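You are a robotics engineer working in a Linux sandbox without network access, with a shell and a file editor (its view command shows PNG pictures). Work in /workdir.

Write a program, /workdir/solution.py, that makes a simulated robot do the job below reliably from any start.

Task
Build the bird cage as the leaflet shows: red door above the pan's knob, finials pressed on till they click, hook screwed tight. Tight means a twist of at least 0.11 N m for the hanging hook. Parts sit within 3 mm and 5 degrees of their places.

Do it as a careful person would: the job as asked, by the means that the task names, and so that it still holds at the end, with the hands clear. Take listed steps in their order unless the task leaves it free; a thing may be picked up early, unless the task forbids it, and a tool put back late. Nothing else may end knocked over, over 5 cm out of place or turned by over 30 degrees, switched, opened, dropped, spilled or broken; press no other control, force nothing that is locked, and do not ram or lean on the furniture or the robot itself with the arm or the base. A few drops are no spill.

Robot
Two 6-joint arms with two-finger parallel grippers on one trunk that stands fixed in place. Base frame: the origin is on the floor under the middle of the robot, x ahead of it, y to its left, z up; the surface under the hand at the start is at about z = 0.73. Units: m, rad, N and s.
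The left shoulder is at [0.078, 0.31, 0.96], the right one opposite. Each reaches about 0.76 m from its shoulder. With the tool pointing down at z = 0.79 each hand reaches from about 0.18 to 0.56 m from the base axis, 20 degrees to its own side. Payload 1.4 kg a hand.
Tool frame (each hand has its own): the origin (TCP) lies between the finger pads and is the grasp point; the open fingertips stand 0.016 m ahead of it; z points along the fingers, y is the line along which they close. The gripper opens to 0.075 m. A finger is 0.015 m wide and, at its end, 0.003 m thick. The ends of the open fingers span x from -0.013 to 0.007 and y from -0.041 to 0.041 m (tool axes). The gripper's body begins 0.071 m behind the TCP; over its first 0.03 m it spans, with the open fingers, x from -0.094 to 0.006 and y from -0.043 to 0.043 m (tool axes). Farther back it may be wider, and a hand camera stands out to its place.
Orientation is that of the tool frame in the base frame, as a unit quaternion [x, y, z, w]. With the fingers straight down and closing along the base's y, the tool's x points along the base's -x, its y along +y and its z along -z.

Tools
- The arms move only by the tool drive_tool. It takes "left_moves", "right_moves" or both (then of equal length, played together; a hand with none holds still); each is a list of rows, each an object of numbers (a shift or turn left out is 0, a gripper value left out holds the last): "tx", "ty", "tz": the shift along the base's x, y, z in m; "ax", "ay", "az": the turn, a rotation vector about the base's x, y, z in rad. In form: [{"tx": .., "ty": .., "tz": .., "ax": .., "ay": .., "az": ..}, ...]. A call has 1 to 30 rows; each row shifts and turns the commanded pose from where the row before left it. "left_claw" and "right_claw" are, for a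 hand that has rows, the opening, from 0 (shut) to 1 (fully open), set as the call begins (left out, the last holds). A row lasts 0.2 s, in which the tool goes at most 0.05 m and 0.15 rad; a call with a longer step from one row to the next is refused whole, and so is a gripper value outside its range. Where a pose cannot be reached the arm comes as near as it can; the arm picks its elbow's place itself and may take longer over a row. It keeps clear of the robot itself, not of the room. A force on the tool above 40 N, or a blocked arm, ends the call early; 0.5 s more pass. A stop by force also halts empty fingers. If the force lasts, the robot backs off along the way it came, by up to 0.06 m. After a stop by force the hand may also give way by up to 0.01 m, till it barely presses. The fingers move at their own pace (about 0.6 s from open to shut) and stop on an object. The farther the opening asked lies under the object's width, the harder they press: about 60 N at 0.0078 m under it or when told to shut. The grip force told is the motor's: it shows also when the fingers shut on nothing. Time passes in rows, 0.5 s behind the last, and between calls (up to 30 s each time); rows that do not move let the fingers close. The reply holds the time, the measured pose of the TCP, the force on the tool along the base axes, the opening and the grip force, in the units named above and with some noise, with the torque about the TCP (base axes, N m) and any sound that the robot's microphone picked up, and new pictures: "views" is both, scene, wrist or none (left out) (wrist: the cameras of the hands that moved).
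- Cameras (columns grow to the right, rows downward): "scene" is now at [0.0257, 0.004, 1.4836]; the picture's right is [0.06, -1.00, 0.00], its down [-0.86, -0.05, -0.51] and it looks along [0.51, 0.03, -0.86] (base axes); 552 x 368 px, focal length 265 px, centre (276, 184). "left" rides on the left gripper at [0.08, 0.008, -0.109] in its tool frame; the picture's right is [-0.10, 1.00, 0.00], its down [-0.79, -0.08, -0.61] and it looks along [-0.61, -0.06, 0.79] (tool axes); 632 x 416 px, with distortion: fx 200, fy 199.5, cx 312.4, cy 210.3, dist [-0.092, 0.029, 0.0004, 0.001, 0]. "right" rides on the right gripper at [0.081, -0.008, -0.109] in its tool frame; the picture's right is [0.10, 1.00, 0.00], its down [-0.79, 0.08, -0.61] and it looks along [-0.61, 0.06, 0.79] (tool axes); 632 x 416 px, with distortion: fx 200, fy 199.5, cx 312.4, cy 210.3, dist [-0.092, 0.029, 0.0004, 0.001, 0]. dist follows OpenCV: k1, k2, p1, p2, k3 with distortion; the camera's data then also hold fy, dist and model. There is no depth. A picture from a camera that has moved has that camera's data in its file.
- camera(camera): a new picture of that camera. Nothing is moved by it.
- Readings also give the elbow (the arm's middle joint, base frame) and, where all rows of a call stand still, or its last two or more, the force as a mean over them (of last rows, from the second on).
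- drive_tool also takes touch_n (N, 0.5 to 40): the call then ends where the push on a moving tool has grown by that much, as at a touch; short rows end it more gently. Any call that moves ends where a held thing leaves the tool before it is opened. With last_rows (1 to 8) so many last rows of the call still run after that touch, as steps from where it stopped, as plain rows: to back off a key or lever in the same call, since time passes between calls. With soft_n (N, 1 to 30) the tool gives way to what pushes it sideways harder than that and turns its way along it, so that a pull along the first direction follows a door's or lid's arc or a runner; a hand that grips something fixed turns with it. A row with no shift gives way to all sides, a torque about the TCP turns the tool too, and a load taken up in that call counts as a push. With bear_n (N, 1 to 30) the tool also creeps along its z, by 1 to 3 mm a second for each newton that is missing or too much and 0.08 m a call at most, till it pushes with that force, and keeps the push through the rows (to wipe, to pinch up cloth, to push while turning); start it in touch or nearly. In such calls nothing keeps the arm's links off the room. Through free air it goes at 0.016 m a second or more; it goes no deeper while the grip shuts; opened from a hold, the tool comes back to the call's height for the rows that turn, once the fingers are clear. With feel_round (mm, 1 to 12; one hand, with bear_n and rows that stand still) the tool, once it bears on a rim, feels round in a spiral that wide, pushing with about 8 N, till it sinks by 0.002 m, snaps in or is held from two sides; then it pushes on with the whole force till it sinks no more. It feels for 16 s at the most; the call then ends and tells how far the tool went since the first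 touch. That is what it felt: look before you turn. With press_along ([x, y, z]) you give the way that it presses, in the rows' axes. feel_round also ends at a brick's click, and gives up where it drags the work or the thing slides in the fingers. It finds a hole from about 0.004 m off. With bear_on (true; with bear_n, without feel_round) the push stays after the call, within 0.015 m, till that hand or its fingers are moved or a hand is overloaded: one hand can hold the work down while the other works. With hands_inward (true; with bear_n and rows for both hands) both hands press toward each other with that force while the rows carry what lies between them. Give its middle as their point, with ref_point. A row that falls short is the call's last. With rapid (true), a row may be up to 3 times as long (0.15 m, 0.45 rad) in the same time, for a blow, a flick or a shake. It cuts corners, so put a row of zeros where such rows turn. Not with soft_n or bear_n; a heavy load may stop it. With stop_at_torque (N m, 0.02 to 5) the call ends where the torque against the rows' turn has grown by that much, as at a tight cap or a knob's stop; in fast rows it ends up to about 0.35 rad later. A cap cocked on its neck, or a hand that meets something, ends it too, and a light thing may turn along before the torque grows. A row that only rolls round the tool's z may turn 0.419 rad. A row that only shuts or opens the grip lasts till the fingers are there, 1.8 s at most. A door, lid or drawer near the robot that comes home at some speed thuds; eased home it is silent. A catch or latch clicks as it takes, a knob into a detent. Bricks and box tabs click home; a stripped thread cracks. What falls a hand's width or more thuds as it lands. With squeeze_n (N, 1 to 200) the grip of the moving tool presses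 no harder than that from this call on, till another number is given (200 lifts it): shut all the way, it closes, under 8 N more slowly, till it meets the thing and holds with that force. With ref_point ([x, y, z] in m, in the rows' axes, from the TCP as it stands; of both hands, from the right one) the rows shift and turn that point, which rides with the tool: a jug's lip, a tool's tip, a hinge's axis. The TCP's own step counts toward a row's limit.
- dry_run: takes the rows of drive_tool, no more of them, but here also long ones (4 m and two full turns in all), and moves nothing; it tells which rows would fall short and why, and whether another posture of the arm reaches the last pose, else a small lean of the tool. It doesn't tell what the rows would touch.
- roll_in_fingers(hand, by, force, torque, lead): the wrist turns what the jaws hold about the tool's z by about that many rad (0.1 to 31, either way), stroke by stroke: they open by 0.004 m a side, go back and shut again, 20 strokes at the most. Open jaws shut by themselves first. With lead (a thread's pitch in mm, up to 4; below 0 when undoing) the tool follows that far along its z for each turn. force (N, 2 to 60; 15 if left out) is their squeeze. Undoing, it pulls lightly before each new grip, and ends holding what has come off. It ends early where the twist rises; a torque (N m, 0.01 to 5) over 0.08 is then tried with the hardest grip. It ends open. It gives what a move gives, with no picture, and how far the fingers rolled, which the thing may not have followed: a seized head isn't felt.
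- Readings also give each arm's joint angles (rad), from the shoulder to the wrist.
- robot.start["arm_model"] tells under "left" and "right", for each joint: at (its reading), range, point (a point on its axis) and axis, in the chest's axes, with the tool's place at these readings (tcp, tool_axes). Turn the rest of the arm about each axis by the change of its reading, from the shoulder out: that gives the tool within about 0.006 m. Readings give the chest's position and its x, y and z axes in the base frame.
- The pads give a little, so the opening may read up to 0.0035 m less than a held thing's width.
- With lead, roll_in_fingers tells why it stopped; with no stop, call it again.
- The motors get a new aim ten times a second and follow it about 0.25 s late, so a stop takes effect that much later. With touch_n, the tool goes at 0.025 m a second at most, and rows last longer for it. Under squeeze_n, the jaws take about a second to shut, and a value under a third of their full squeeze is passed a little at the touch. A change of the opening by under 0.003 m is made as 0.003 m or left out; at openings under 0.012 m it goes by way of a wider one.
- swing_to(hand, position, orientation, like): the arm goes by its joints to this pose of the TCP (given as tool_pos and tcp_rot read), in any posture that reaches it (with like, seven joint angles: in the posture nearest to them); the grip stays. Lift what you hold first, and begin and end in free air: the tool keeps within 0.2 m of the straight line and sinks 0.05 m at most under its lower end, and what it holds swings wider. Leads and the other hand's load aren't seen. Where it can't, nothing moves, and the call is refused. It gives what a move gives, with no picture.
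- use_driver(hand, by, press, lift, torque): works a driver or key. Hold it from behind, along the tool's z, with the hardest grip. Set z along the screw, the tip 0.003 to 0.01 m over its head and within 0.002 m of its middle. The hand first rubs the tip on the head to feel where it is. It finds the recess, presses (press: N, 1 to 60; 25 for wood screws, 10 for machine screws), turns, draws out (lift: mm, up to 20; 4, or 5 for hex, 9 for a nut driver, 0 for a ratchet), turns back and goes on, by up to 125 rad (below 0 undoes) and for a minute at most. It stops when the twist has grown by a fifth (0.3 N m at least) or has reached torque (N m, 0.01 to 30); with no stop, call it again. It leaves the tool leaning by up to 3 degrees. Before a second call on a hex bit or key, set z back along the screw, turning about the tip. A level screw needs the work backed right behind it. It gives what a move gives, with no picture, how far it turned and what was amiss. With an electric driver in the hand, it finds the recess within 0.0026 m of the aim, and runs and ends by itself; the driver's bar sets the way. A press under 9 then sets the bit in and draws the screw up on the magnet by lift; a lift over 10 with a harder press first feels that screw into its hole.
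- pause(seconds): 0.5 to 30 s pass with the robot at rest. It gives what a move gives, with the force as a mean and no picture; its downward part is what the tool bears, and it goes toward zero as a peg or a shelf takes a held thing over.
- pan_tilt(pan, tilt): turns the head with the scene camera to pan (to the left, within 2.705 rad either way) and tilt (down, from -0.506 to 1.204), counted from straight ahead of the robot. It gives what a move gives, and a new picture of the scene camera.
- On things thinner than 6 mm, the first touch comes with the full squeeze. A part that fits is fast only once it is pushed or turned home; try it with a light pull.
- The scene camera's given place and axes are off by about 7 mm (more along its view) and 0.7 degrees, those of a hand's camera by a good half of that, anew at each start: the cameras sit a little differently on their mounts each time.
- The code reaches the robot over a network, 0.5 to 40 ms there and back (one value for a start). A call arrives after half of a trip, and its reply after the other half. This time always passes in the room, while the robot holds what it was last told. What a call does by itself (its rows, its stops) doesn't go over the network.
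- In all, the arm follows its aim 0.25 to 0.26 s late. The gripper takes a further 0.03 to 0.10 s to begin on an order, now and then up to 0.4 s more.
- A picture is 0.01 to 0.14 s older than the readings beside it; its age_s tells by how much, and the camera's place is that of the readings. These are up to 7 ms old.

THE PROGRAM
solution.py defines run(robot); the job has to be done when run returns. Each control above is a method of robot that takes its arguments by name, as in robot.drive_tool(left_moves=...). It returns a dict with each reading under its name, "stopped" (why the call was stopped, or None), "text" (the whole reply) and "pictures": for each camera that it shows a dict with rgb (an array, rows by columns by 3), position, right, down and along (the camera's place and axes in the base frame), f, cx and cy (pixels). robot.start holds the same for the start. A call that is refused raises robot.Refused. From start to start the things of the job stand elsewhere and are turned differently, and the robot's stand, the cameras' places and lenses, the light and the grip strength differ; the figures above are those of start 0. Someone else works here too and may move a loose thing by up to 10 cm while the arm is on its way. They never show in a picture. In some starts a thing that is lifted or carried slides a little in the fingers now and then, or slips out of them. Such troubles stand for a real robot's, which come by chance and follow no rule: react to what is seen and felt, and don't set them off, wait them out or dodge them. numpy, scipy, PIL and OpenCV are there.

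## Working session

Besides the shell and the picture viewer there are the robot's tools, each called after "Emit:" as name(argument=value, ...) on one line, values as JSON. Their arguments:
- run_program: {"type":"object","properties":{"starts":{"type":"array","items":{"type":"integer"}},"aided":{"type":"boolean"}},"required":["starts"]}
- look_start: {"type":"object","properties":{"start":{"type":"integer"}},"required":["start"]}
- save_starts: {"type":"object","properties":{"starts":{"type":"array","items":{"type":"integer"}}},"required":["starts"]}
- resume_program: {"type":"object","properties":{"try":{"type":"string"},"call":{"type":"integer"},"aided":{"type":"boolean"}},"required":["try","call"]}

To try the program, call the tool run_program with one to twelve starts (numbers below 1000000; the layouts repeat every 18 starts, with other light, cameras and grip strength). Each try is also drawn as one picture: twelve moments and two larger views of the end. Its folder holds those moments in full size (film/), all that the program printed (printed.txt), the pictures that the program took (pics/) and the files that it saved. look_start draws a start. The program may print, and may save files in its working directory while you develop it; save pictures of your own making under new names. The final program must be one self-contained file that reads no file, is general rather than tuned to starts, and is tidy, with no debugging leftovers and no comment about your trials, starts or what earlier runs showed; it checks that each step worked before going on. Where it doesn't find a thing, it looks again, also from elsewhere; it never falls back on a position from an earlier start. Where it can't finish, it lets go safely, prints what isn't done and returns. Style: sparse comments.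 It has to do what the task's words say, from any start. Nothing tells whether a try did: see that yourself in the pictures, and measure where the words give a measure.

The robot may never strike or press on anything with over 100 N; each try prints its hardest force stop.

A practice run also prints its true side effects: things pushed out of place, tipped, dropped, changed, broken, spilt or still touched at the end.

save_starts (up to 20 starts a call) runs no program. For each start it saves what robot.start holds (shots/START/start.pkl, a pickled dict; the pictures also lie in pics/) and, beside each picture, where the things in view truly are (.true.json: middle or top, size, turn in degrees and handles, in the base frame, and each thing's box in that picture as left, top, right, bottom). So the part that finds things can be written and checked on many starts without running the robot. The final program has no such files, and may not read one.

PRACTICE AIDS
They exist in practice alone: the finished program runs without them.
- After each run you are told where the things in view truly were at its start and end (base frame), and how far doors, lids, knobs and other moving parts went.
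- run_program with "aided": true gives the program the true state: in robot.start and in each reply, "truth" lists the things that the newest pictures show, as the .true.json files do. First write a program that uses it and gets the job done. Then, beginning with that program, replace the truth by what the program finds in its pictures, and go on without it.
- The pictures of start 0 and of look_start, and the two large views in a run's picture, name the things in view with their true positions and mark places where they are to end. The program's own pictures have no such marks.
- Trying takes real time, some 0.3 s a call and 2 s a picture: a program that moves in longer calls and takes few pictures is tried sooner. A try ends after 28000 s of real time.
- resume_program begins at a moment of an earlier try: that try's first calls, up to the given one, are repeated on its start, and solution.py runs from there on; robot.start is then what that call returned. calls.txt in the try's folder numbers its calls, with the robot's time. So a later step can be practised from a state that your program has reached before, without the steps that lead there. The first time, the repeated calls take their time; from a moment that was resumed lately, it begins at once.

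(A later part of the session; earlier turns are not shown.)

```bash
cd /workdir && cat src/j_work.py src/i_grip.py
```

```text
# ---------------------------------------------------------------- looking, taking and placing

PARKED = {'left': np.array([0.2, -0.45, 1.55, 1.0, 0, 0]), 'right': np.array([0, -0.45, 1.55, 1.0, 0, 0])}
KIT = (ROOF, BASE, GRATE, PAN, BLOCK, RACK, REST, STRIP, CUP, CUP)
CAMERA_TILT = 37.7
TABLE_AREA = np.array([(0.18, -0.66), (0.78, 0.66)])


def fence(*blocks):
    return Kind('fence', box(0, 1, 0, 1, 0, 1, ANY), np.array(blocks) / MM, 1)


def extent(things):
    corners = np.concatenate([apply(t.pose, t.kind.points) for t in things])
    return corners.min(0), corners.max(0)


class Worker:
    def __init__(self, robot):
        self.rig = Rig(robot)
        self.world = self.rig.world
        self.hands = {side: Hand(self.rig, side) for side in ('left', 'right')}
        self.grips, self.patterns = make_grips(), {}
        self.votes = {}

    def one(self, kind):
        return self.world.of_kind(kind)[0]

    def park(self, hand):
        if np.abs(hand.arm.q - PARKED[hand.side]).max() > 0.1:
            hand.go(PARKED[hand.side])

    def other(self, hand):
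        return self.hands['left' if hand.side == 'right' else 'right']

    def free_hands(self):
        return [hand for hand in self.hands.values() if not hand.held]

    # ---- survey

    def pattern(self, kind):
        if kind not in self.patterns:
            self.patterns[kind] = Pattern([(kind, EYE)] + [member[:2] for member in CONTENTS.get(kind, ())])
        return self.patterns[kind]

    def missing(self):
        return [kind for k, kind in enumerate(KIT) if len(self.world.of_kind(kind)) <= KIT[:k].count(kind)]

    def discover(self, pic):
        """Adds the things of the kit that this picture shows clearly."""
        world, finder = self.world, Finder(self.world, pic)
        for kind in self.missing():
            low, high = TABLE_AREA.copy()
            if kind is CUP and len(world.of_kind(BASE, ROOF)) == 2:
                high[0] = extent(world.of_kind(BASE, ROOF))[1][0] + 0.02
            score, X = finder.find(self.pattern(kind), low, high, world.things)[:2]
            if score > 0.66:
                thing = world.add(kind, world.table, EYE, np.zeros(6))
                self.locate(thing, X, pic)
                for member, M, sd in CONTENTS.get(kind, ()):
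                    world.add(member, thing, M, sd)
        world.see(pic)
        self.tell_apart(pic)

    def tell_apart(self, pic):
        """Weighs which way the base and the panels face, and which panel is which."""
        for thing in self.world.of_kind(BASE, SHORT, LONG, DOOR):
            if thing.seated or thing.in_hand:
                continue
            if thing not in self.votes:
                forms = [(BASE, 0), (BASE, 180)] if thing.kind is BASE else [(SHORT, 0), (SHORT, 180), (LONG, 0), (DOOR, 0)]
                self.votes[thing] = dict.fromkeys(forms, 0.0), 0
            votes, turned = self.votes[thing]
            local = thing.local
            for kind, yaw in votes:
                thing.kind, thing.local = kind, local @ pose(rz(yaw - turned))
                o = self.world.outline(pic, 2, [thing])
                if len(o.uv):
                    o.scan(3)
                    votes[kind, yaw] += (o.agree(np.zeros(len(o.uv))) - 0.4).sum()
            thing.local = local
            thing.kind, yaw = max(votes, key=votes.get)
            self.world.reframe(thing, pose(rz(yaw - turned)))
            self.votes[thing] = votes, yaw

    def view(self, hand, points, distance=0.24, slope=45, facing=None, postures=()):
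        """Takes a hand's camera to where it sees these points, clear of some postures of the other arm. False if it cannot."""
        world, mount, target = self.world, self.world.cameras[hand.side].local, np.mean(points, 0)
        heading = np.degrees(np.arctan2(*(target - hand.arm.chain.foot)[1::-1]))
        costs, eyes = [], []
        for swing, steeper, below, farther in product(range(-75, 76, 15), (-15, 0, 15), (12, 24), (0, 0.05, 0.11)):
            sight = rz(heading + swing) @ ry(slope + steeper) @ (1, 0, 0)
            R = rz(heading + swing) @ ry(slope + steeper + CAMERA_TILT - below - 90) @ DOWN
            askew = abs(swing) / 100 if facing is None else 3 * (1 - abs(sight @ facing)) + abs(swing) / 300
            costs.append(askew + abs(steeper) / 50 + farther * 8)
            eyes.append(pose(R, target - (distance + farther) * sight - R @ mount[:3, 3]) @ mount)
        Q, other = hand.arm.reach(np.array(eyes) @ inv(mount)), self.other(hand).arm
        order = [k for k in np.argsort(costs) if joint_room(Q[k]) > 0.08][:120]
        space = Space(world, hand.arm, hand.arm.width, alone=True)
        for q in (other.q, *postures):
            space.avoid(other, q, other.width)
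            order = [k for k, gap in zip(order, space.clearance(Q[order])) if gap >= 0.035] if order else []
        bodies = [(t.kind.mesh, t.pose) for t in world.things] + other.bodies()

        def hidden(k):
            P = apply(inv(eyes[k]), points)
            return (cast(P[:, :2] / P[:, 2:], [(mesh, inv(eyes[k]) @ M) for mesh, M in bodies])[0] < P[:, 2] - 0.03).mean()

        for k in sorted(order[:25], key=lambda k: costs[k] + 3 * hidden(k))[:3]:
            if Space(world, hand.arm, hand.arm.width).path(hand.arm.q, Q[k]):
                hand.go(Q[k])
                return True
        return False

    def scene_picture(self, pan=0.0, tilt=1.05):
        return Picture('scene', self.rig.call('pan_tilt', pan=pan, tilt=tilt)['pictures']['scene'])

    def survey(self):
        for hand in self.hands.values():
            self.park(hand)
        self.discover(self.scene_picture())
        for rounds, (x, y, azimuth, tilt) in enumerate(((0.34, 0.27, 5, 5), (0.34, 0.1, -30, 5), (0.3, 0.38, 15, 0), (0.44, 0.3, 0, 15))):
            if rounds > 1 and not self.missing():
                break
            for hand in self.hands.values():
                s = -hand.arm.chain.sign
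                hand.travel(pose(rz(s * azimuth) @ ry(-tilt) @ DOWN, (x, s * y, TABLE_Z + (0.28 if s > 0 else 0.23))))
                hand.look()
                self.discover(hand.picture)
                if rounds:
                    self.park(hand)
            if self.missing():
                self.discover(self.scene_picture(0.35 * (-1) ** rounds, 0.95 + 0.05 * rounds))
        if self.missing():
            raise Trouble('not found: ' + ', '.join(kind.name for kind in self.missing()))
        self.set_fences()

    def set_fences(self):
        """Nothing is known of the room beyond the kit, so the arms keep within its outline."""
        low, high = extent(self.world.things)
        self.front = low[0] + 0.01
        right = min(low[1] - 0.03, -0.39)
        near, far = extent(self.world.of_kind(BASE, ROOF))
        self.world.fences = [
            fence((0, 1, -1, right, 0, 2)),
            fence((0, 1, high[1] + 0.04, 1, 0, TABLE_Z + 0.17)),
            fence(*[(far[0] + 0.02 + 0.3 * z, 1.2, near[1] - 0.06, far[1], 0, TABLE_Z + z + 0.06) for z in np.arange(0, 0.3, 0.06)]),
            fence((high[0] + 0.15, 1.2, -1, 1, 0, 2))]

    # ---- taking and letting go

    def fetch(self, thing, targets, **options):
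        """Picks a part up so that it can go to one of the targets, if need be by way of the other hand or the table."""
        grips, hands = self.grips[thing.kind], list(self.hands.values())
        for hand in hands:
            if hand.held is thing:
                return self.hand_on(thing, hand, targets)
        sources = [thing.pose, moved(thing.pose, self.lift_height(thing) * UP)]
        first = choose(hands, thing, grips, sources, targets, **options)
        if first:
            self.pick_up(thing, first)
            return first
        hands.sort(key=lambda hand: np.linalg.norm(hand.arm.chain.foot - thing.pose[:3, 3]))
        pair = choose_pair(*hands, thing, grips, sources, targets) if thing.kind not in (PAN, ROOF) else None
        if pair is None:
            self.shift_on_table(thing, sources, targets, **options)
            return self.fetch(thing, targets, **options)
        first, first.next = pair[0], pair[1:]
        self.pick_up(thing, first)
        return self.hand_on(thing, first.hand, targets)

    def hand_on(self, thing, giver, targets):
        """Passes a part to the other hand if its grip was chosen for that."""
        first = giver.choice
        if first.next is None:
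            return first
        last, place = first.next
        log('relay', place[:3, 3], yaw_of(place))
        giver.travel(place @ inv(thing.local))
        giver.look(thing)
        self.take(thing, last)
        giver.open(first.grips.opening)
        self.withdraw(first)
        self.park(giver)
        last.hand.look(thing)
        return last

    def shift_on_table(self, thing, sources, targets, **options):
        """Sets a part down anew, so that a grip can take it to one of the targets."""
        grips, hands, table = self.grips[thing.kind], self.hands.values(), self.world.table
        others = [t for t in self.world.things if t is not thing]
        places = []
        for x, y, yaw in product(range(-120, 121, 20), range(-120, 121, 20), range(0, 360 // (thing.kind.turns or 360), 30)):
            X = pose(rz(yaw_of(thing.pose) + yaw), (*thing.pose[:2, 3] + (x * MM, y * MM), table.pose[2, 3] - thing.kind.low[2]))
            P = apply(X, thing.kind.points[::2])
            if thing.kind is not POST and P[:, 0].min() > self.front - 0.03:
                places.append((min(self.room_for(P, others), 0.015) - 0.0001 * np.hypot(x, y), yaw, X))
        tried = Counter()
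        for room, yaw, X in sorted(places, key=lambda p: -p[0]):
            tried[yaw] += 1
            there = [X, moved(X, grips.lift * UP)]
            if room > -0.005 and tried[yaw] <= 5 and choose(hands, thing, grips, there, targets, **options):
                choice = choose(hands, thing, grips, sources, [(X, there)])
                if choice:
                    self.pick_up(thing, choice)
                    return self.set_down(thing, choice, table, inv(table.pose) @ X)
        raise Trouble(f'no grip takes the {thing.kind.name} to its place')

    @staticmethod
    def room_for(P, others):
        gap = FAR
        for other in others:
            local = apply(inv(other.pose), P)
            local = local[np.maximum(other.kind.low - local, local - other.kind.high).max(1) < gap]
            gap = min(gap, other.kind.distance(local).min(initial=FAR))
        return gap

    def lift_height(self, thing):
        grips = self.grips[thing.kind]
        return max(grips.lift, grips.entry + 0.03) if thing.parent is self.one(BASE) else grips.lift

    def pick_up(self, thing, choice):
        log('fit', thing.kind.name, choice.hand.side, round(choice.score, 2), 'tilt %.0f' % (180 - tilt_of(choice.pose)), choice.frame[:3, 3] * 1000, yaw_of(choice.frame))
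        hand, height = choice.hand, self.lift_height(thing)
        self.park(self.other(hand))
        self.take(thing, choice)
        hand.line(moved(hand.pose, height * UP), step=0.008)
        hand.look(thing)

    def take(self, thing, choice):
        hand, grips, world = choice.hand, choice.grips, self.world
        holder = [thing.parent] if thing.parent in world.things else []

        def tool(back):
            return thing.pose @ moved(choice.pose, back * choice.away)

        hand.travel(tool(0.05), width=grips.opening)
        hand.look(*holder, thing)
        self.expect(thing)
        hand.line(tool(0.02))
        hand.look(thing)
        hand.line(tool(0.012), tool(0), step=0.006)
        hand.shut(grips.squeeze)
        extra = hand.arm.width - grips.width
        if not max(-0.005, 0.001 - grips.width) < extra < (0.009 if thing.kind is BASE else 0.003):
            hand.open(grips.opening)
            self.withdraw(choice)
            thing.astray = not thing.in_hand
            raise Trouble(f'missed the {thing.kind.name}')
        if not thing.in_hand:
            thing.home = thing.parent, thing.local
        world.attach(thing, hand.arm)
        world.shake(thing, spread(0.6, 2, 0.4, 1.5, 0.7, 3 if grips.flat else 0.7), choice.frame)
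        world.tie(thing, hand.arm, inv(choice.pose), spread(99, max(0.3, extra / MM), 99, 0.4, 99, 0.3 if grips.flat else 99), choice.frame)
        hand.held, hand.choice, hand.arm.load = thing, choice, thing.kind.mass * (thing.kind is not BASE)

    @staticmethod
    def expect(thing):
        """Checks that the last picture showed a thing where it should be."""
        if thing.points >= 15 and thing.fit < 0.3 and not thing.in_hand:
            thing.astray = True
            raise Trouble(f'the {thing.kind.name} is not where it was')

    def set_down(self, thing, choice, parent, local):
        hand, place = choice.hand, parent.pose @ local
        hand.travel(moved(place, choice.grips.lift * UP) @ inv(thing.local))
        hand.look(thing)
        hand.line(moved(place, 0.008 * UP) @ inv(thing.local), step=0.008)
        hand.line(place @ inv(thing.local), step=0.004, force=-1.0 * UP)
        self.let_go(thing, choice, parent)
        hand.look(thing)

    def let_go(self, thing, choice, parent):
        choice.hand.line(choice.hand.pose)
        self.world.attach(thing, parent)
        choice.hand.open(choice.grips.opening)
        self.world.shake(thing, spread(0.7, 0.7, 0.7, 0.7, 0.7, 0.7))
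        self.withdraw(choice)

    @staticmethod
    def withdraw(choice):
        hand = choice.hand
        away = hand.pose[:3, :3] @ choice.pose[:3, :3].T @ choice.away
        for distance in (0.045, 0.03, 0.015):
            with suppress(Trouble):
                return hand.line(moved(hand.pose, distance * away), step=0.01)

    # ---- after a trouble

    def find_again(self, thing, pic):
        """Looks for a thing, or for its holder, around the place where it was."""
        world, finder = self.world, Finder(self.world, pic)
        holders = [thing.parent] if thing.parent in world.things and thing.parent.kind in CONTENTS else []
        for sought in holders + [thing]:
            members = [(t.kind, inv(sought.pose) @ t.pose) for t in world.things if t.rides_on(sought)]
            if sought is thing:
                members = [(thing.kind, shift(0, 0, -thing.kind.low[2]))] + members[1:]
            place = sought.pose[:2, 3]
            score, X = finder.find(Pattern(members), place - 0.13, place + 0.13, [t for t in world.things if not t.rides_on(sought)])[:2]
            log('find again', sought.kind.name, pic.camera, round(score, 2), None if X is None else X[:3, 3] * 1000)
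            if score > 0.66:
                self.locate(sought, X @ members[0][1], pic)
                world.see(pic)
                if thing.fit > 0.4:
                    thing.astray = False
                    return

    def locate(self, thing, X, pic):
        world, camera = self.world, self.world.cameras[pic.camera]
        world.put(thing, world.table, inv(world.table.pose) @ X, spread(30, 30, 0.2, 0.1, 0.1, 6 * (thing.kind.turns > 0)))
        world.tie(thing, camera, inv(camera.pose) @ X, spread(3, 3, 3, 2, 2, 2))

    def recover(self):
        """Takes the empty hands out of the way and looks for whatever has gone astray."""
        for hand in self.free_hands():
            self.park(hand)
        for thing in [t for t in self.world.things if t.astray]:
            hands = sorted(self.free_hands(), key=lambda h: np.linalg.norm(h.arm.chain.foot - thing.pose[:3, 3]))
            spot = np.r_[thing.pose[:2, 3], TABLE_Z]
            for hand, slope in [(None, 0)] + [(hand, slope) for slope in (65, 45) for hand in hands]:
                if hand is None:
                    pic = self.scene_picture()
                    self.world.see(pic)
                elif self.view(hand, spot + 0.05 * QUARTERS, 0.3, slope):
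                    hand.look()
                    pic = hand.picture
                else:
                    continue
                self.find_again(thing, pic)
                if hand:
                    self.park(hand)
                if not thing.astray:
                    break
            else:
                raise Trouble(f'the {thing.kind.name} is nowhere to be seen')


# ---------------------------------------------------------------- ways to hold each part

class Grips:
    """Tool poses in a part's frame. Sizes in mm: the fingertips go 'depth' below the spot between the pads."""

    def __init__(self, kind, spots, tilts, best_tilt, depth, width, lift, entry, gap=8, squeeze=200, flat=True):
        self.width, self.opening = width * MM, (width + 2 * gap) * MM
        self.lift, self.entry, self.squeeze, self.flat = lift * MM, entry * MM, squeeze, flat
        balls, found = hand_balls(self.opening), []
        for spot, azimuths in spots:
            for azimuth in azimuths:
                for tilt in tilts:
                    s, c = np.sin(np.radians(tilt)), np.cos(np.radians(tilt))
                    bite = (depth - 5.2 * abs(s)) / (c + 0.37 * abs(s))
                    frame = at(*spot, azimuth)
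                    G = frame @ pose(ry(-tilt) @ DOWN) @ at(0.37 * bite - 1, 0, bite - 16)
                    away = unit(UP - G[:3, 2])
                    if all((kind.distance(apply(G, balls[:, :3]) + d * away) - balls[:, 3]).min() > 0.0004 for d in (0, 0.02, 0.04)):
                        found.append((G, frame, away, 0.003 * abs(tilt - best_tilt)))
        self.poses, self.frames, self.aways, self.costs = (np.array(a) for a in zip(*found))


def make_grips():
    around, ends, square = range(0, 360, 15), (0, 180), (0, 90, 180, 270)
    panel = dict(tilts=(15, 25, 35, 45, 55, 65), best_tilt=35, depth=17, width=5.8, lift=42, entry=125.5, gap=9)
    grips = {
        BASE: Grips(BASE, [((90 * s, y, 43), (90, 270)) for s in SIGNS for y in (-40, 0, 40)] + [((0, 71 * s, 36), ends) for s in SIGNS],
                    (0, 15, 30, 45, 55), 30, 5, 25, 0, 0),
        PAN: Grips(PAN, [((x, -72.5, 12), ends) for x in (-45, -30, 30, 45)], (0, 10, 20, 30, 40, 50), 20, 8, 5.5, 45, 0, gap=7),
        GRATE: Grips(GRATE, [((40 * s, 0, 12.5), around) for s in SIGNS], (0, 15, 30, 45), 20, 5, 41.4, 45, 10.6, gap=7, flat=False),
        CUP: Grips(CUP, [((0, 0, 27), around)], (0, 15, 30, 45), 25, 12, 36, 45, 9, gap=7, squeeze=14, flat=False),
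        POST: Grips(POST, [((0, 0, z), square) for z in (130, 150)], (20, 30, 40, 50, 60), 45, 16, 21.4, 48, 31.5, gap=7),
        PERCH: Grips(PERCH, [((x, 0, 0), ends) for x in (-20, 0, 20)], (10, 15, 20, 30, 40), 15, 7.5, 9.8, 40, 52, gap=7),
        ROOF: Grips(ROOF, [((0, 0, 42), around)], (0, 15, 30, 45), 25, 8, 27.8, 45, 21.5, flat=False),
        FINIAL: Grips(FINIAL, [((0, 0, 10), around)], (10, 20, 30, 40, 50), 15, 5.5, 17.8, 35, 13.5, gap=7, flat=False),
        HOOK: Grips(HOOK, [((0, 0, 10.5), (-20, 0, 20, 160, 180, 200))], (20, 30, 40), 25, 6, 26, 35, 11, gap=10, flat=False),
    }
    for kind in (SHORT, LONG, DOOR):
        grips[kind] = Grips(kind, [((x, 0, 132), ends) for x in (-40, -20, 0, 20, 40)], **panel)
    return grips


class Choice:
    """One hand, one grip and one of the equivalent seats."""

    def __init__(self, hand, grips, index, seat, score):
        self.hand, self.grips, self.seat, self.score = hand, grips, seat, score
        self.pose, self.frame, self.away = grips.poses[index], grips.frames[index], grips.aways[index]
        self.next = None


def choices(hand, thing, grips, sources, targets, allowed=True, push=0.0, enough=20):
    """Grips for carrying a part through some poses, the best first.

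    'sources' are the poses of the part where it is taken, from its resting place on. 'targets' lists
    (seat, poses) in the same way for every place it may go to, from the final pose outward."""
    def postures(poses):
        T = np.array([X @ grips.poses for X in poses])
        away = grips.aways @ poses[0][:3, :3].T
        return hand.arm.reach(np.r_[T, [moved(T[0], d * away) for d in (0.02, 0.05)]])

    skip = [t for t in hand.world.things if t.rides_on(thing)]
    space = Space(hand.world, hand.arm, grips.opening, skip, np.zeros((0, 3)), alone=True)
    taking = postures(sources) if sources else None
    leaving = [postures(poses) for _, poses in targets]
    room = np.array([joint_room(np.r_[Q, Q[:1] + hand.arm.chain.torques(Q[:1], -push * UP) / STIFFNESS]).min(0) for Q in leaving])
    if sources:
        room = np.minimum(room, joint_room(taking).min(0))
    rough = np.where((room > 0.03) & allowed, np.minimum(room, 0.25) - grips.costs, -np.inf)
    found, gaps = [], {}
    for target, index in zip(*np.unravel_index(np.argsort(-rough, axis=None), rough.shape)):
        if len(found) >= enough or not np.isfinite(rough[target, index]):
            break
        if index not in gaps:
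            gaps[index] = space.clearance(taking[:, index]).min() if sources else FAR
        if gaps[index] > 0.0008:
            both = np.array([gaps[index], space.clearance(leaving[target][:, index]).min()])
            if both.min() > 0.0008:
                score = rough[target, index] + 0.15 * np.log(np.minimum(both, 0.012) / 0.012).sum()
                found.append(Choice(hand, grips, index, targets[target][0], score))
    return sorted(found, key=lambda c: -c.score)


def choose(hands, *task, **options):
    return max((c for hand in hands for c in choices(hand, *task, **options)[:1]), key=lambda c: c.score, default=None)


def choose_pair(giver, taker, thing, grips, sources, targets):
    """Two grips and a pose at which a part can change hands, or None."""
    world = giver.world
    places = np.array([pose(rz(yaw), (x, y, z - thing.kind.high[2])) for x in (0.3, 0.35, 0.4, 0.45, 0.5) for y in (-0.06, 0, 0.06)
                       for z in (0.9, 1.0, 1.06, 1.12) for yaw in range(0, 360, 15)])

    def postures(c):
        T = places @ c.pose
        Q = c.hand.arm.reach(np.array([moved(T, d * places[:, :3, :3] @ c.away) for d in (0, 0.025, 0.05)]))
        balls = hand_balls(grips.opening)
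        return c, Q, joint_room(Q).min(0), np.concatenate([apply(moved(c.pose, d * c.away), balls[:, :3]) for d in (0, 0.025)]), np.tile(balls[:, 3], 2)

    firsts = [postures(c) for c in choices(giver, thing, grips, [], [(None, sources)])]
    seconds = [postures(c) for c in choices(taker, thing, grips, [], targets)]
    found = []
    for a, Qa, room_a, Pa, ra in firsts:
        for b, Qb, room_b, Pb, rb in seconds:
            room = np.minimum(room_a, room_b)
            if room.max() > 0.05 and (cdist(Pa, Pb) - ra[:, None] - rb).min() > 0.008:
                found += [(min(room[k], 0.25) + a.score + b.score - 0.2 * places[k, 2, 3], a, b, k, Qa[:, k], Qb[:, k])
                          for k in np.flatnonzero(room > 0.05)]
    for _, a, b, k, Qa, Qb in sorted(found, key=lambda f: -f[0])[:4000]:
        giving = Space(world, giver.arm, grips.opening, [thing], apply(inv(a.pose), thing.kind.points), alone=True)
        if giving.clearance(Qa[0])[0] > 0.035:
            taking = Space(world, taker.arm, grips.opening, [thing], np.zeros((0, 3)), alone=True)
            if taking.clearance(Qb).min() > 0.03:
                taking.avoid(giver.arm, Qa[0], grips.opening)
                if taking.clearance(Qb).min() > 0.008:
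                    return a, b, places[k]
    return None
```

```bash
cd /workdir && cat src/g_plan.py src/h_hand.py src/e_world.py
```

```text
# ---------------------------------------------------------------- keeping clear

FAR = 0.04
JOINT_SPAN = np.array([0.5, 0.45, 0.4, 0.25, 0.2, 0.12])
TRUNK = Kind('trunk', box(0, 1, 0, 1, 0, 1, ANY), [(-300, 150, -450, 450, 0, 925), (-100, 80, -60, 60, 900, 1600)], 1)


def link_balls(points):
    """Balls along the upper arm, forearm and wrist; points as Chain.frames gives them."""
    S, E, P, W = (points[..., k, :] for k in (1, 2, 3, 4))
    centres = [S + t * (E - S) for t in (0.1, 0.4, 0.7, 1)] + [E + t * (P - E) for t in (0.25, 0.5, 0.75, 1)] + [W]
    return np.stack(centres, -2), np.array([0.06, 0.06, 0.06, 0.06, 0.055, 0.05, 0.05, 0.05, 0.047])


def load_points(world, arm):
    """Points on whatever a hand carries, in the tool frame."""
    loads = [apply(inv(arm.pose) @ t.pose, t.kind.points) for t in world.things if t.rides_on(arm)]
    return np.concatenate(loads + [np.zeros((0, 3))])


class Space:
    """Clearance of one arm from the things, the fences around them, the trunk and the other arm."""

    def __init__(self, world, arm, width, skip=(), load=None, alone=False):
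        self.arm, self.floor = arm, world.table.pose[2, 3]
        self.obstacles = [(t.kind, inv(t.pose)) for t in world.things if t not in skip and not t.rides_on(arm)]
        self.obstacles += [(kind, EYE) for kind in world.fences + [TRUNK]]
        load = load_points(world, arm) if load is None else load
        self.balls = np.r_[hand_balls(width), np.c_[load, np.zeros(len(load))]]
        self.other = None
        if not alone:
            other = next(a for a in world.arms.values() if a is not arm)
            self.avoid(other, other.q, other.width)

    def avoid(self, other, q, width):
        T, points, _ = other.chain.frames(other.true_joints(q))
        hand, (links, radii) = hand_balls(width), link_balls(points)
        self.other = np.r_[apply(T, hand[:, :3]), links], np.r_[hand[:, 3], radii]

    def clearance(self, Q):
        Q = np.atleast_2d(Q)
        T, points, _ = self.arm.chain.frames(Q + self.arm.bias(Q))
        links, link_radii = link_balls(points)
        P = np.concatenate([self.balls[:, :3] @ T[:, :3, :3].transpose(0, 2, 1) + T[:, None, :3, 3], links[:, 3:]], 1)
        radius = np.tile(np.r_[self.balls[:, 3], link_radii[3:]], len(Q))
        P = P.reshape(-1, 3)
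        gap = np.minimum(P[:, 2] - radius - self.floor, FAR)
        for kind, M in self.obstacles:
            local = apply(M, P)
            near = np.flatnonzero(np.maximum(kind.low - local, local - kind.high).max(1) < gap + radius)
            gap[near] = np.minimum(gap[near], kind.distance(local[near]) - radius[near])
        if self.other is not None:
            centres, radii = self.other
            low, high = (centres - radii[:, None]).min(0), (centres + radii[:, None]).max(0)
            near = np.flatnonzero(np.maximum(low - P, P - high).max(1) < gap + radius)
            for part in np.array_split(near, len(near) // 4000 + 1):
                gap[part] = np.minimum(gap[part], (cdist(P[part], centres) - radii).min(1) - radius[part])
        return gap.reshape(len(Q), -1).min(1)

    def path(self, start, goal, margin=0.022):
        """Postures that lead from start to goal, by a roadmap whose edges are checked only when needed."""
        ends = np.array([start, goal])
        tight, widening = self.clearance(ends) - 0.002, 0.15

        def free(Q):
            away = np.linalg.norm((Q[:, None] - ends) * JOINT_SPAN, axis=2)
            return self.clearance(Q) >= np.minimum((tight + widening * away).min(1), margin)

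        def edge_free(a, b):
            Q = np.linspace(a, b, 3 + int(np.linalg.norm((b - a) * JOINT_SPAN) / 0.012))
            return free(Q[2::4] if len(Q) > 8 else Q[1:2]).all() and free(Q).all()

        if edge_free(start, goal):
            return [goal]
        rng = np.random.default_rng(0)
        exits = [self.arm.reach(moved(T, d * unit(up * UP - back * T[:3, 2] * (1, 1, flat))))
                 for T in (self.arm.chain.tool(self.arm.true_joints(q)) for q in ends)
                 for d in (0.03, 0.06, 0.1) for up, back, flat in ((1, 0, 1), (1, 1, 1), (0, 1, 1), (0.01, 1, 0))]
        for count, size, widening in ((150, 0.6, 0.15), (200, 0.6, 0.03), (500, 1.0, 0.03), (1200, 1.6, 0)):
            mix = np.clip(rng.uniform(-0.5, 1.5, (count, 1)), 0, 1)
            T = self.arm.chain.tool(start + mix * (goal - start))
            T[:, :3, 3] += size * rng.normal((-0.03, 0, 0.13), (0.07, 0.07, 0.1), (count, 3))
            T[:, :3, :3] = Rotation.from_rotvec(size * rng.normal(0, 0.3, (count, 3))).as_matrix() @ T[:, :3, :3]
            Q = np.r_[exits, np.clip(self.arm.chain.solve(T), JOINT_LOW + 0.1, JOINT_HIGH - 0.1)]
            Q = Q[joint_room(Q) > 0]
            Q = np.r_[ends, Q[free(Q)]]
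            cost, checked = cdist(Q * JOINT_SPAN, Q * JOINT_SPAN) + 0.05, set()
            for _ in range(count // 3):
                total, before = dijkstra(cost, indices=0, return_predecessors=True)
                if not np.isfinite(total[1]):
                    break
                route = [1]
                while route[0]:
                    route.insert(0, before[route[0]])
                for a, b in zip(route, route[1:]):
                    if (a, b) not in checked and not edge_free(Q[a], Q[b]):
                        cost[a, b] = cost[b, a] = np.inf
                        break
                    checked.add((a, b))
                else:
                    return list(Q[route[1:]])
        return None


class Floor:
    """Where the base can be slid to between the other things, on a grid of places and turns."""

    CELL = 0.002

    def __init__(self, world, base, front, ignored=()):
        free = np.ones((500, 500), np.uint8)
        obstacles = [(t.kind, t.pose) for t in world.things if not (t.rides_on(base) or t in ignored or t.in_hand)]
        for kind, M in obstacles + [(kind, EYE) for kind in world.fences]:
            for centre, half in zip(kind.centres, kind.halves):
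                cv2.fillConvexPoly(free, cv2.convexHull(self.cells(apply(M, centre + half * list(product(SIGNS, repeat=3))))), 0)
        self.field = cv2.distanceTransform(free, cv2.DIST_L2, 5) * self.CELL
        points = np.concatenate([apply(inv(base.pose) @ t.pose, t.kind.points) for t in world.things if t.rides_on(base)])
        hull = cv2.convexHull(points[:, :2].astype(np.float32))[:, 0]
        rim = [np.linspace(a, b, 2 + int(np.linalg.norm(b - a) / 0.012)) for a, b in zip(hull, np.roll(hull, 1, 0))]
        self.rim, self.front, self.here = np.pad(np.concatenate(rim), ((0, 0), (0, 1))), front, base.pose

    def cells(self, P):
        return np.clip(np.rint((P[..., :2] + (0, 0.5)) / self.CELL), 0, 499).astype(np.int32)

    def room(self, P):
        """Least distance of some points from the other things."""
        column, line = np.moveaxis(self.cells(P), -1, 0)
        return self.field[line, column].min(-1)

    def gap(self, B):
        overhang = self.front - 0.015 - apply(B, QUARTERS * BASE.high)[:, 0].min()
        return min(self.room(apply(B, self.rim)), -overhang)

    def explore(self):
        """Poses that the base can reach with some room around it, as (effort, node), the easiest first."""
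        x, y, z = self.here[:3, 3]
        xs, ys = np.arange(34, 70) / 100, np.arange(-20, 26) / 100
        places = np.stack(np.meshgrid(xs, ys, [z], indexing='ij'), -1).reshape(-1, 1, 3)
        turns, gaps = np.arange(0, 360, 7.5), []
        for yaw in turns:
            nearest = places[:, 0, 0] + (QUARTERS * BASE.high @ rz(yaw).T)[:, 0].min()
            gaps.append(np.minimum(self.room(places + self.rim @ rz(yaw).T), nearest + 0.015 - self.front))
        self.nodes = np.array([(*place[0], yaw) for yaw in turns for place in places])
        self.gaps = np.concatenate(gaps)
        index = np.arange(len(self.nodes)).reshape(len(turns), len(xs), len(ys))
        start = index[round(yaw_of(self.here) / 7.5) % len(turns), np.abs(xs - x).argmin(), np.abs(ys - y).argmin()]
        pairs = [(index, np.roll(index, 1, 0)), (index[:, 1:], index[:, :-1]), (index[..., 1:], index[..., :-1])]
        a, b = np.concatenate([np.reshape(pair, (2, -1)) for pair in pairs], 1)
        gap = np.minimum(self.gaps[a], self.gaps[b])
        keep = gap >= min(0.002, self.gaps[start])
        graph = coo_matrix((1 + (0.012 / np.maximum(gap[keep], 0.001)) ** 2, (a[keep], b[keep])), (index.size,) * 2)
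        effort, self.before = dijkstra(graph, False, start, return_predecessors=True)
        return [(effort[k], k) for k in np.argsort(effort) if effort[k] < 3000 and self.gaps[k] > 0.012]

    def pose(self, node):
        return pose(rz(self.nodes[node, 3]), self.nodes[node, :3])

    def route(self, node):
        """Poses at short intervals along a straightened way to a node."""
        path = [node]
        while self.before[path[0]] >= 0:
            path.insert(0, self.before[path[0]])
        route = [self.here]
        while len(path) > 1 or len(route) == 1:
            for k in range(len(path) - 1, -1, -1):
                way = [between(route[-1], self.pose(path[k]), t) for t in np.linspace(0, 1, k + 3)[1:]]
                if k <= 1 or min(map(self.gap, way)) >= min(self.gaps[path[:k + 1]].min(), 0.014) - 0.002:
                    break
            count = steps_between(route[-1], way[-1], 0.04, 0.27)
            route, path = route + [between(route[-1], way[-1], (i + 1) / count) for i in range(count)], path[k:]
        return route[1:]


# ---------------------------------------------------------------- moving a hand

ROW_KEYS = ('tx', 'ty', 'tz', 'ax', 'ay', 'az')
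DEADBAND = np.array([2.6, 4.7, 3.8, 2.7, 4.0, 3.0]) * 1e-3


class Trouble(Exception):
    """A step has not worked."""


def row(shift=(0, 0, 0), turn=(0, 0, 0)):
    return dict(zip(ROW_KEYS, map(float, np.r_[shift, turn])))


def row_between(A, B):
    return row(B[:3, 3] - A[:3, 3], rotvec(B[:3, :3] @ A[:3, :3].T))


def steps_between(A, B, step, turn):
    return 1 + int(max(np.linalg.norm(B[:3, 3] - A[:3, 3]) / step, np.linalg.norm(rotvec(B[:3, :3] @ A[:3, :3].T)) / turn))


class Rig:
    """The robot and the world as it is known."""

    def __init__(self, robot):
        self.robot, self.world = robot, World(robot.start)
        self.reply, self.heard = robot.start, ''

    def call(self, name, **arguments):
        try:
            self.reply = getattr(self.robot, name)(**arguments)
        except self.robot.Refused as refusal:
            raise Trouble(f'{name} was refused: {refusal}')
        self.heard += self.reply['text']
        for side, arm in self.world.arms.items():
            if side + '_joint angles' in self.reply:
                arm.read(self.reply)
        return self.reply

    def picture(self, camera):
        return Picture(camera, self.call('camera', camera=camera)['pictures'][camera])


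class Hand:
    def __init__(self, rig, side):
        self.rig, self.side, self.world = rig, side, rig.world
        self.arm = self.world.arms[side]
        self.goal, self.lead, self.strain = self.arm.q.copy(), np.zeros(6), np.zeros(6)
        self.force, self.torque = np.zeros((2, 3))
        self.picture = self.held = self.choice = None
        self.grip_width = 0.0

    @property
    def pose(self):
        return self.arm.pose

    @property
    def aimed(self):
        return self.arm.chain.tool(self.arm.true_joints(self.goal))

    def drive(self, rows, width=None, **options):
        """Plays rows; True if they ran to their end."""
        if width is not None:
            options[self.side + '_claw'] = float(np.clip(width / OPEN_WIDTH, 0, 1))
        for k in range(0, len(rows), 30):
            reply = self.rig.call('drive_tool', **{self.side + '_moves': rows[k:k + 30]}, views='none', **options)
            self.force, self.torque = (np.array(reply[self.side + key]) for key in ('_force', '_torque'))
            if self.held and self.arm.width < self.grip_width - 0.003:
                self.lose()
            if reply['stopped'] or 'out of reach' in reply['text']:
                return False
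        return True

    def shut(self, squeeze=200):
        self.drive([row()], width=0, squeeze_n=squeeze)
        self.grip_width = self.arm.width

    def open(self, width):
        self.held, self.arm.load = None, 0.0
        self.drive([row()], width=width)

    def lose(self):
        thing, self.held, self.arm.load = self.held, None, 0.0
        self.goal, self.strain = self.arm.q.copy(), np.zeros(6)
        self.world.attach(thing, self.world.table)
        thing.astray = True
        raise Trouble(f'the {thing.kind.name} slipped out')

    def follow(self, Q, pauses=(), trust=1.0, push=None, **options):
        """Goes through postures, each a row apart. The command leads each joint by its friction.

        'trust' is the share of the remaining error that is put down to the arm and not to a touch.
        'push' are joint torques to build up on the way."""
        goal, lead, command, rows = self.goal, self.lead, self.goal + self.lead + self.strain, []
        strain = np.zeros(6) if push is None else push / STIFFNESS
        Q = list(Q) + [Q[-1]] * int(np.abs(strain - self.strain).max() / 0.03 + 1 - len(Q))
        for k, (q, bent) in enumerate(zip(Q, np.linspace(self.strain, strain, len(Q) + 1)[1:])):
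            goal, lead = q, np.clip(lead + 4 * (q - goal), -DEADBAND, DEADBAND)
            before, command = command, goal + lead + bent
            rows += [row_between(*self.arm.chain.tool([before, command]))] + [row()] * (k in pauses)
        done = self.drive(rows + [row()], **options)
        self.goal, self.lead, self.strain = goal + (trust if done else 1) * (self.arm.q - goal), lead, strain * done
        return done

    def go(self, goal, width=None, skip=()):
        """Travels to a posture along a clear path."""
        space = Space(self.world, self.arm, max(self.arm.width, width or 0), skip)
        corners = space.path(self.arm.q, goal) if joint_room(goal) > 0 else None
        if corners is None:
            raise Trouble(f'no clear way for the {self.side} hand')
        Q, pauses = [], []
        for a, b in zip([self.goal] + corners, corners):
            fine = self.arm.chain.tool(np.linspace(a, b, 9))
            count = max(np.abs(b - a).max() / 0.16, np.linalg.norm(np.diff(fine[:, :3, 3], axis=0), axis=1).max() * 8 / 0.036,
                        max(np.linalg.norm(rotvec(A[:3, :3].T @ B[:3, :3])) for A, B in zip(fine, fine[1:])) * 8 / 0.12)
            Q += list(np.linspace(a, b, int(count) + 2)[1:])
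            pauses.append(len(Q) - 1)
        if not self.follow(Q, pauses, width=width):
            raise Trouble(f'the {self.side} hand was stopped on its way')

    def travel(self, T, **options):
        self.go(self.arm.aim(T), **options)

    def line(self, *goals, step=0.015, turn=0.08, force=None, point=(0, 0, 0), moment=(0, 0, 0), **options):
        """Moves the tool on straight lines through some poses, and ends pushing with a force at a point of it."""
        Q = []
        for A, B in zip((self.aimed,) + goals, goals):
            count = steps_between(A, B, step, min(turn, 10 * step))
            Q += [self.arm.aim(between(A, B, (k + 1) / count)) for k in range(count)]
        if joint_room(np.array(Q)).min() < -0.005:
            raise Trouble(f'out of reach for the {self.side} hand')
        if force is None:
            return self.follow(Q, trust=0.4, **options)
        return self.follow(Q, trust=0, push=self.arm.chain.torques(Q[-1], force, point, moment), **options)

    def look(self, *watch):
        self.picture = self.rig.picture(self.side)
        self.world.see(self.picture, watch)


# ---------------------------------------------------------------- what is known about the scene

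TABLE_Z = 0.73
ON_TABLE = spread(8, 8, 0.2, 0.1, 0.1, 4)


class Thing:
    """A pose relative to a parent; its uncertainty sits in the world's covariance."""

    def __init__(self, world, kind, parent, local, sd):
        self.world, self.kind, self.parent, self.local = world, kind, parent, local
        self.slots = world.enlist(self, sd)
        self.points, self.fit = 0, 0.0
        self.seated = self.astray = False
        self.home = None

    @property
    def pose(self):
        return self.local if self.parent is None else self.parent.pose @ self.local

    @property
    def in_hand(self):
        return isinstance(self.parent, Linkage)

    def jacobian(self):
        J = np.zeros((6, len(self.world.cov))) if self.parent is None else adjoint(inv(self.local)) @ self.parent.jacobian()
        J[:, self.slots] += np.eye(6)
        return J

    def nudge(self, step):
        self.local = self.local @ twist(step)

    def rides_on(self, other):
        return self is other or (isinstance(self.parent, Thing) and self.parent.rides_on(other)) or self.parent is other


class Linkage:
    """Where a hand truly is: each joint has an unknown offset, gain, sag and a small wandering error."""

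    WANDER = 0.003

    def __init__(self, world, start, side):
        self.world, self.side, self.chain = world, side, Chain(start, side)
        sag = (0, 0.002, 0.003, 0.01, 0.01, 0.01)
        self.slots = world.enlist(self, np.r_[np.full(6, 0.035), np.full(6, 0.012), sag, np.full(6, self.WANDER)])
        self.errors = np.zeros((4, 6))
        self.q, self.width = None, OPEN_WIDTH
        self.load = 0.0

    def read(self, reply):
        q = self.chain.joints(reply[self.side + '_joint angles'])
        T = self.chain.tool(q)
        J = T[:3, :3] @ self.chain.jacobian(q)[:3]
        q = q + J.T @ np.linalg.solve(J @ J.T + 0.02 * np.eye(3), reply[self.side + '_tool_pos'] - T[:3, 3])
        if self.q is not None:
            kept = np.exp(-np.linalg.norm(q - self.q) / 1.2)
            wander, cov = self.slots[18:], self.world.cov
            self.errors[3] *= kept
            cov[wander] *= kept
            cov[:, wander] *= kept
            cov[wander, wander] += (1 - kept ** 2) * self.WANDER ** 2
        self.q, self.width = q, reply[self.side + '_gripper_width']

    def terms(self, q):
        return np.array([np.ones(6), q - (0, 0.4, 1.8, 0.4, 0, 0), self.chain.gravity(q, self.load), np.ones(6)])

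    def true_joints(self, q):
        return q + (self.terms(q) * self.errors).sum(0)

    def bias(self, Q):
        """Quick estimate of the errors at many postures."""
        return self.true_joints(self.q) - self.q + (Q - self.q) * self.errors[1]

    def reach(self, T):
        """Readings at which the tool is about at these poses."""
        Q = self.chain.solve(T)
        return Q - self.bias(Q)

    def aim(self, T):
        q = self.reach(T)
        return q + self.chain.solve(T) - self.true_joints(q)

    @property
    def pose(self):
        return self.chain.tool(self.true_joints(self.q))

    def jacobian(self):
        J = np.zeros((6, len(self.world.cov)))
        J[:, self.slots] = np.tile(self.chain.jacobian(self.true_joints(self.q)), 4) * self.terms(self.q).ravel()
        return J

    def nudge(self, step):
        self.errors += step.reshape(4, 6)

    def bodies(self):
        T, points, _ = self.chain.frames(self.true_joints(self.q))
        fingers = [(mesh, T @ shift(0, s * self.width / 2, 0)) for mesh, s in zip(FINGER_MESHES, SIGNS)]
        links = [(LINK_MESH, pose(Rotation.align_vectors([b - a], [UP])[0].as_matrix(), a)) for a, b in zip(points[1:3], points[2:4])]
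        return fingers + [(PALM_MESH, T)] + links


class World:
    """One Kalman filter over the arms, the cameras and the things, fed by edges in the pictures."""

    def __init__(self, start):
        self.cov, self.nodes, self.things, self.fences = np.zeros((0, 0)), [], [], []
        self.table = Thing(self, None, None, shift(0, 0, TABLE_Z), spread(0, 0, 4, 0.1, 0.1, 0))
        self.head = Thing(self, None, None, EYE, np.zeros(6))
        self.cameras = {'scene': Thing(self, None, self.head, EYE, spread(5, 5, 8, 0.6, 0.6, 0.6))}
        self.arms = {side: Linkage(self, start, side) for side in ('left', 'right')}
        for side, arm in self.arms.items():
            arm.read(start)
            mount = inv(arm.pose) @ Picture(side, start['pictures'][side]).read
            self.cameras[side] = Thing(self, None, arm, mount, spread(2.5, 2.5, 4.2, 0.4, 0.4, 0.4))

    def enlist(self, node, sd):
        n = len(self.cov)
        self.cov = np.pad(self.cov, (0, len(sd)))
        self.cov[n:, n:] = np.diag(np.square(sd))
        self.nodes.append(node)
        return np.arange(n, n + len(sd))

    def add(self, kind, parent, local, sd):
        self.things.append(Thing(self, kind, parent, local, sd))
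        return self.things[-1]

    def of_kind(self, *kinds):
        return [t for t in self.things if t.kind in kinds]

    def nudge(self, step):
        for node in self.nodes:
            node.nudge(step[node.slots])

    def relative(self, thing, other):
        """Pose of a thing in another's frame, and its Jacobian as a twist in the thing's own frame."""
        M = inv(other.pose) @ thing.pose
        return M, thing.jacobian() - adjoint(inv(M)) @ other.jacobian()

    def attach(self, thing, parent):
        thing.local, J = self.relative(thing, parent)
        thing.parent = parent
        self.cov[thing.slots] = J @ self.cov
        self.cov[:, thing.slots] = self.cov @ J.T

    def reframe(self, thing, change):
        """Gives a thing a new frame, such as one turned round, without changing what is known."""
        A = adjoint(inv(change))
        thing.local = thing.local @ change
        self.cov[thing.slots] = A @ self.cov[thing.slots]
        self.cov[:, thing.slots] = self.cov[:, thing.slots] @ A.T

    def put(self, thing, parent, local, sd):
        thing.parent, thing.local = parent, local
        self.cov[thing.slots] = self.cov[:, thing.slots] = 0
        self.shake(thing, sd)

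    def shake(self, thing, sd, about=EYE):
        root = adjoint(about) * sd
        self.cov[np.ix_(thing.slots, thing.slots)] += root @ root.T

    def measure(self, H, residual, sd):
        K = self.cov @ H.T @ np.linalg.inv(H @ self.cov @ H.T + np.diag(np.square(sd)))
        self.nudge(K @ residual)
        self.cov -= K @ H @ self.cov

    def tie(self, thing, other, wanted, sd, about=EYE):
        """Takes as known, within sd at the frame 'about' on the thing, that it has this pose in the other's frame."""
        M, J = self.relative(thing, other)
        self.measure(adjoint(inv(about)) @ J, untwist(inv(M @ about) @ wanted @ about), sd)

    def doubt(self, thing, other, about=EYE):
        H = adjoint(inv(about)) @ self.relative(thing, other)[1]
        return np.sqrt(np.maximum(np.diag(H @ self.cov @ H.T), 0))

    def camera_pose(self, pic):
        if pic.camera == 'scene':
            self.head.local = pic.read
        return self.cameras[pic.camera].pose

    def bodies(self, pic):
        """Everything that may show in a picture: the things, then the fingers beside the camera, then the rest."""
        arms = sorted(self.arms.values(), key=lambda arm: arm.side != pic.camera)
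        view = inv(self.camera_pose(pic))
        found = [(t.kind.mesh, t.pose) for t in self.things] + arms[0].bodies() + arms[1].bodies()
        return [(mesh, view @ M) for mesh, M in found]

    def outline(self, pic, spacing, only=None):
        """Edge points, and for each body the Jacobian of its twist in the camera's frame."""
        camera, n = self.cameras[pic.camera], len(self.things)
        nodes = self.things + ([] if pic.camera == 'scene' else [camera.parent] * 2)
        wanted = range(len(nodes)) if only is None else [self.things.index(t) for t in only]
        outline = Outline(pic, self.bodies(pic), wanted, spacing)
        outline.usable = (outline.body < n) | outline.step
        shown, outline.slot = np.unique(outline.body, return_inverse=True)
        outline.nodes = [nodes[k] for k in shown]
        view, moved = inv(camera.pose), camera.jacobian()
        outline.frames = [view @ node.pose for node in outline.nodes]
        outline.H = np.array([adjoint(M) @ node.jacobian() - moved for node, M in zip(outline.nodes, outline.frames)])
        return outline

    def match(self, pic, done, spacing, search):
        """One round of fitting. 'done' is the correction made so far from this picture; the new total is returned."""
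        o = self.outline(pic, spacing)
        if len(o.uv) < 20:
            return done, None
        H = o.H.reshape(-1, len(self.cov))
        S = H @ self.cov @ H.T
        for k, M in enumerate(o.frames):
            flaw = adjoint(M) * spread(0.25, 0.25, 0.25, 0.1, 0.1, 0.1)
            S[6 * k:6 * k + 6, 6 * k:6 * k + 6] += flaw @ flaw.T
        root = np.linalg.cholesky(S + 1e-12 * np.eye(len(S)))
        A = np.zeros((len(o.uv), len(S)))
        for k in range(len(o.nodes)):
            A[o.slot == k] = o.gain[o.slot == k] @ root[6 * k:6 * k + 6]
        z = np.linalg.solve(root, H @ done)
        reach = np.percentile(np.linalg.norm(A, axis=1), 90)
        o.scan(np.clip(3 * reach + 3, 6, 60) if search else 6)
        o.offset += (A @ z)[:, None]
        if search and reach > 1.5:
            z = o.search(A, 1000 if reach < 5 else 5000)
        else:
            z = o.settle(A, z, (2.5, 2, 1.5, 1.2, 1))
        gain = self.cov @ np.linalg.solve(root, H).T
        self.nudge(gain @ z - done)
        weight = o.pull(A @ z, 1.0)[1]
        o.information, o.state_gain = (A.T * weight / 2.0 ** 2) @ A, gain
        o.agreement = o.agree(A @ z)
        return gain @ z, o

    def see(self, pic, watch=()):
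        """Updates all poses from a picture. Watched things may have been knocked or may have slipped."""
        done, o = self.match(pic, np.zeros(len(self.cov)), 6, True)
        for thing in watch:
            done = self.follow(pic, thing, done)
        for _ in range(4):
            before = done
            done, o = self.match(pic, done, 3.5, False)
            if o is None or np.abs((o.gain * (o.H @ (done - before))[o.slot]).sum(1)).max() < 2:
                break
        for thing in self.things:
            thing.points, thing.fit = 0, 0.0
        if o is None:
            return
        eye = np.eye(len(o.information))
        self.cov -= o.state_gain @ (eye - np.linalg.inv(eye + o.information)) @ o.state_gain.T
        self.cov = (self.cov + self.cov.T) / 2
        for k, node in enumerate(o.nodes):
            if isinstance(node, Thing):
                node.points, node.fit = (o.slot == k).sum(), o.agreement[o.slot == k].mean()

    def follow(self, pic, thing, done):
        """Tests whether a thing sits markedly better a little way off, and if so moves it there."""
        if thing.in_hand:
            about, sd = pose(None, inv(thing.local)[:3, 3]), spread(2.5, 2.5, 3, 4, 4, 4)
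        else:
            about, sd = EYE, spread(6, 6, 1, 0.7, 0.7, 4)
        o = self.outline(pic, 4, [t for t in self.things if t.rides_on(thing)])
        if len(o.uv) < 25:
            return done
        root = adjoint(about) * sd
        A = o.gain @ adjoint(inv(self.camera_pose(pic)) @ thing.pose) @ root
        o.scan(np.clip(3 * np.linalg.norm(A, axis=1).max(), 6, 40))
        z = o.search(A, 1500)
        still, moved = o.agree(0 * A[:, 0]).mean(), o.agree(A @ z).mean()
        if moved > still + 0.08 + 0.8 / np.sqrt(len(A)):
            self.shake(thing, sd, about)
            thing.nudge(root @ z)
            done = done.copy()
            done[thing.slots] += root @ z
        return done
```

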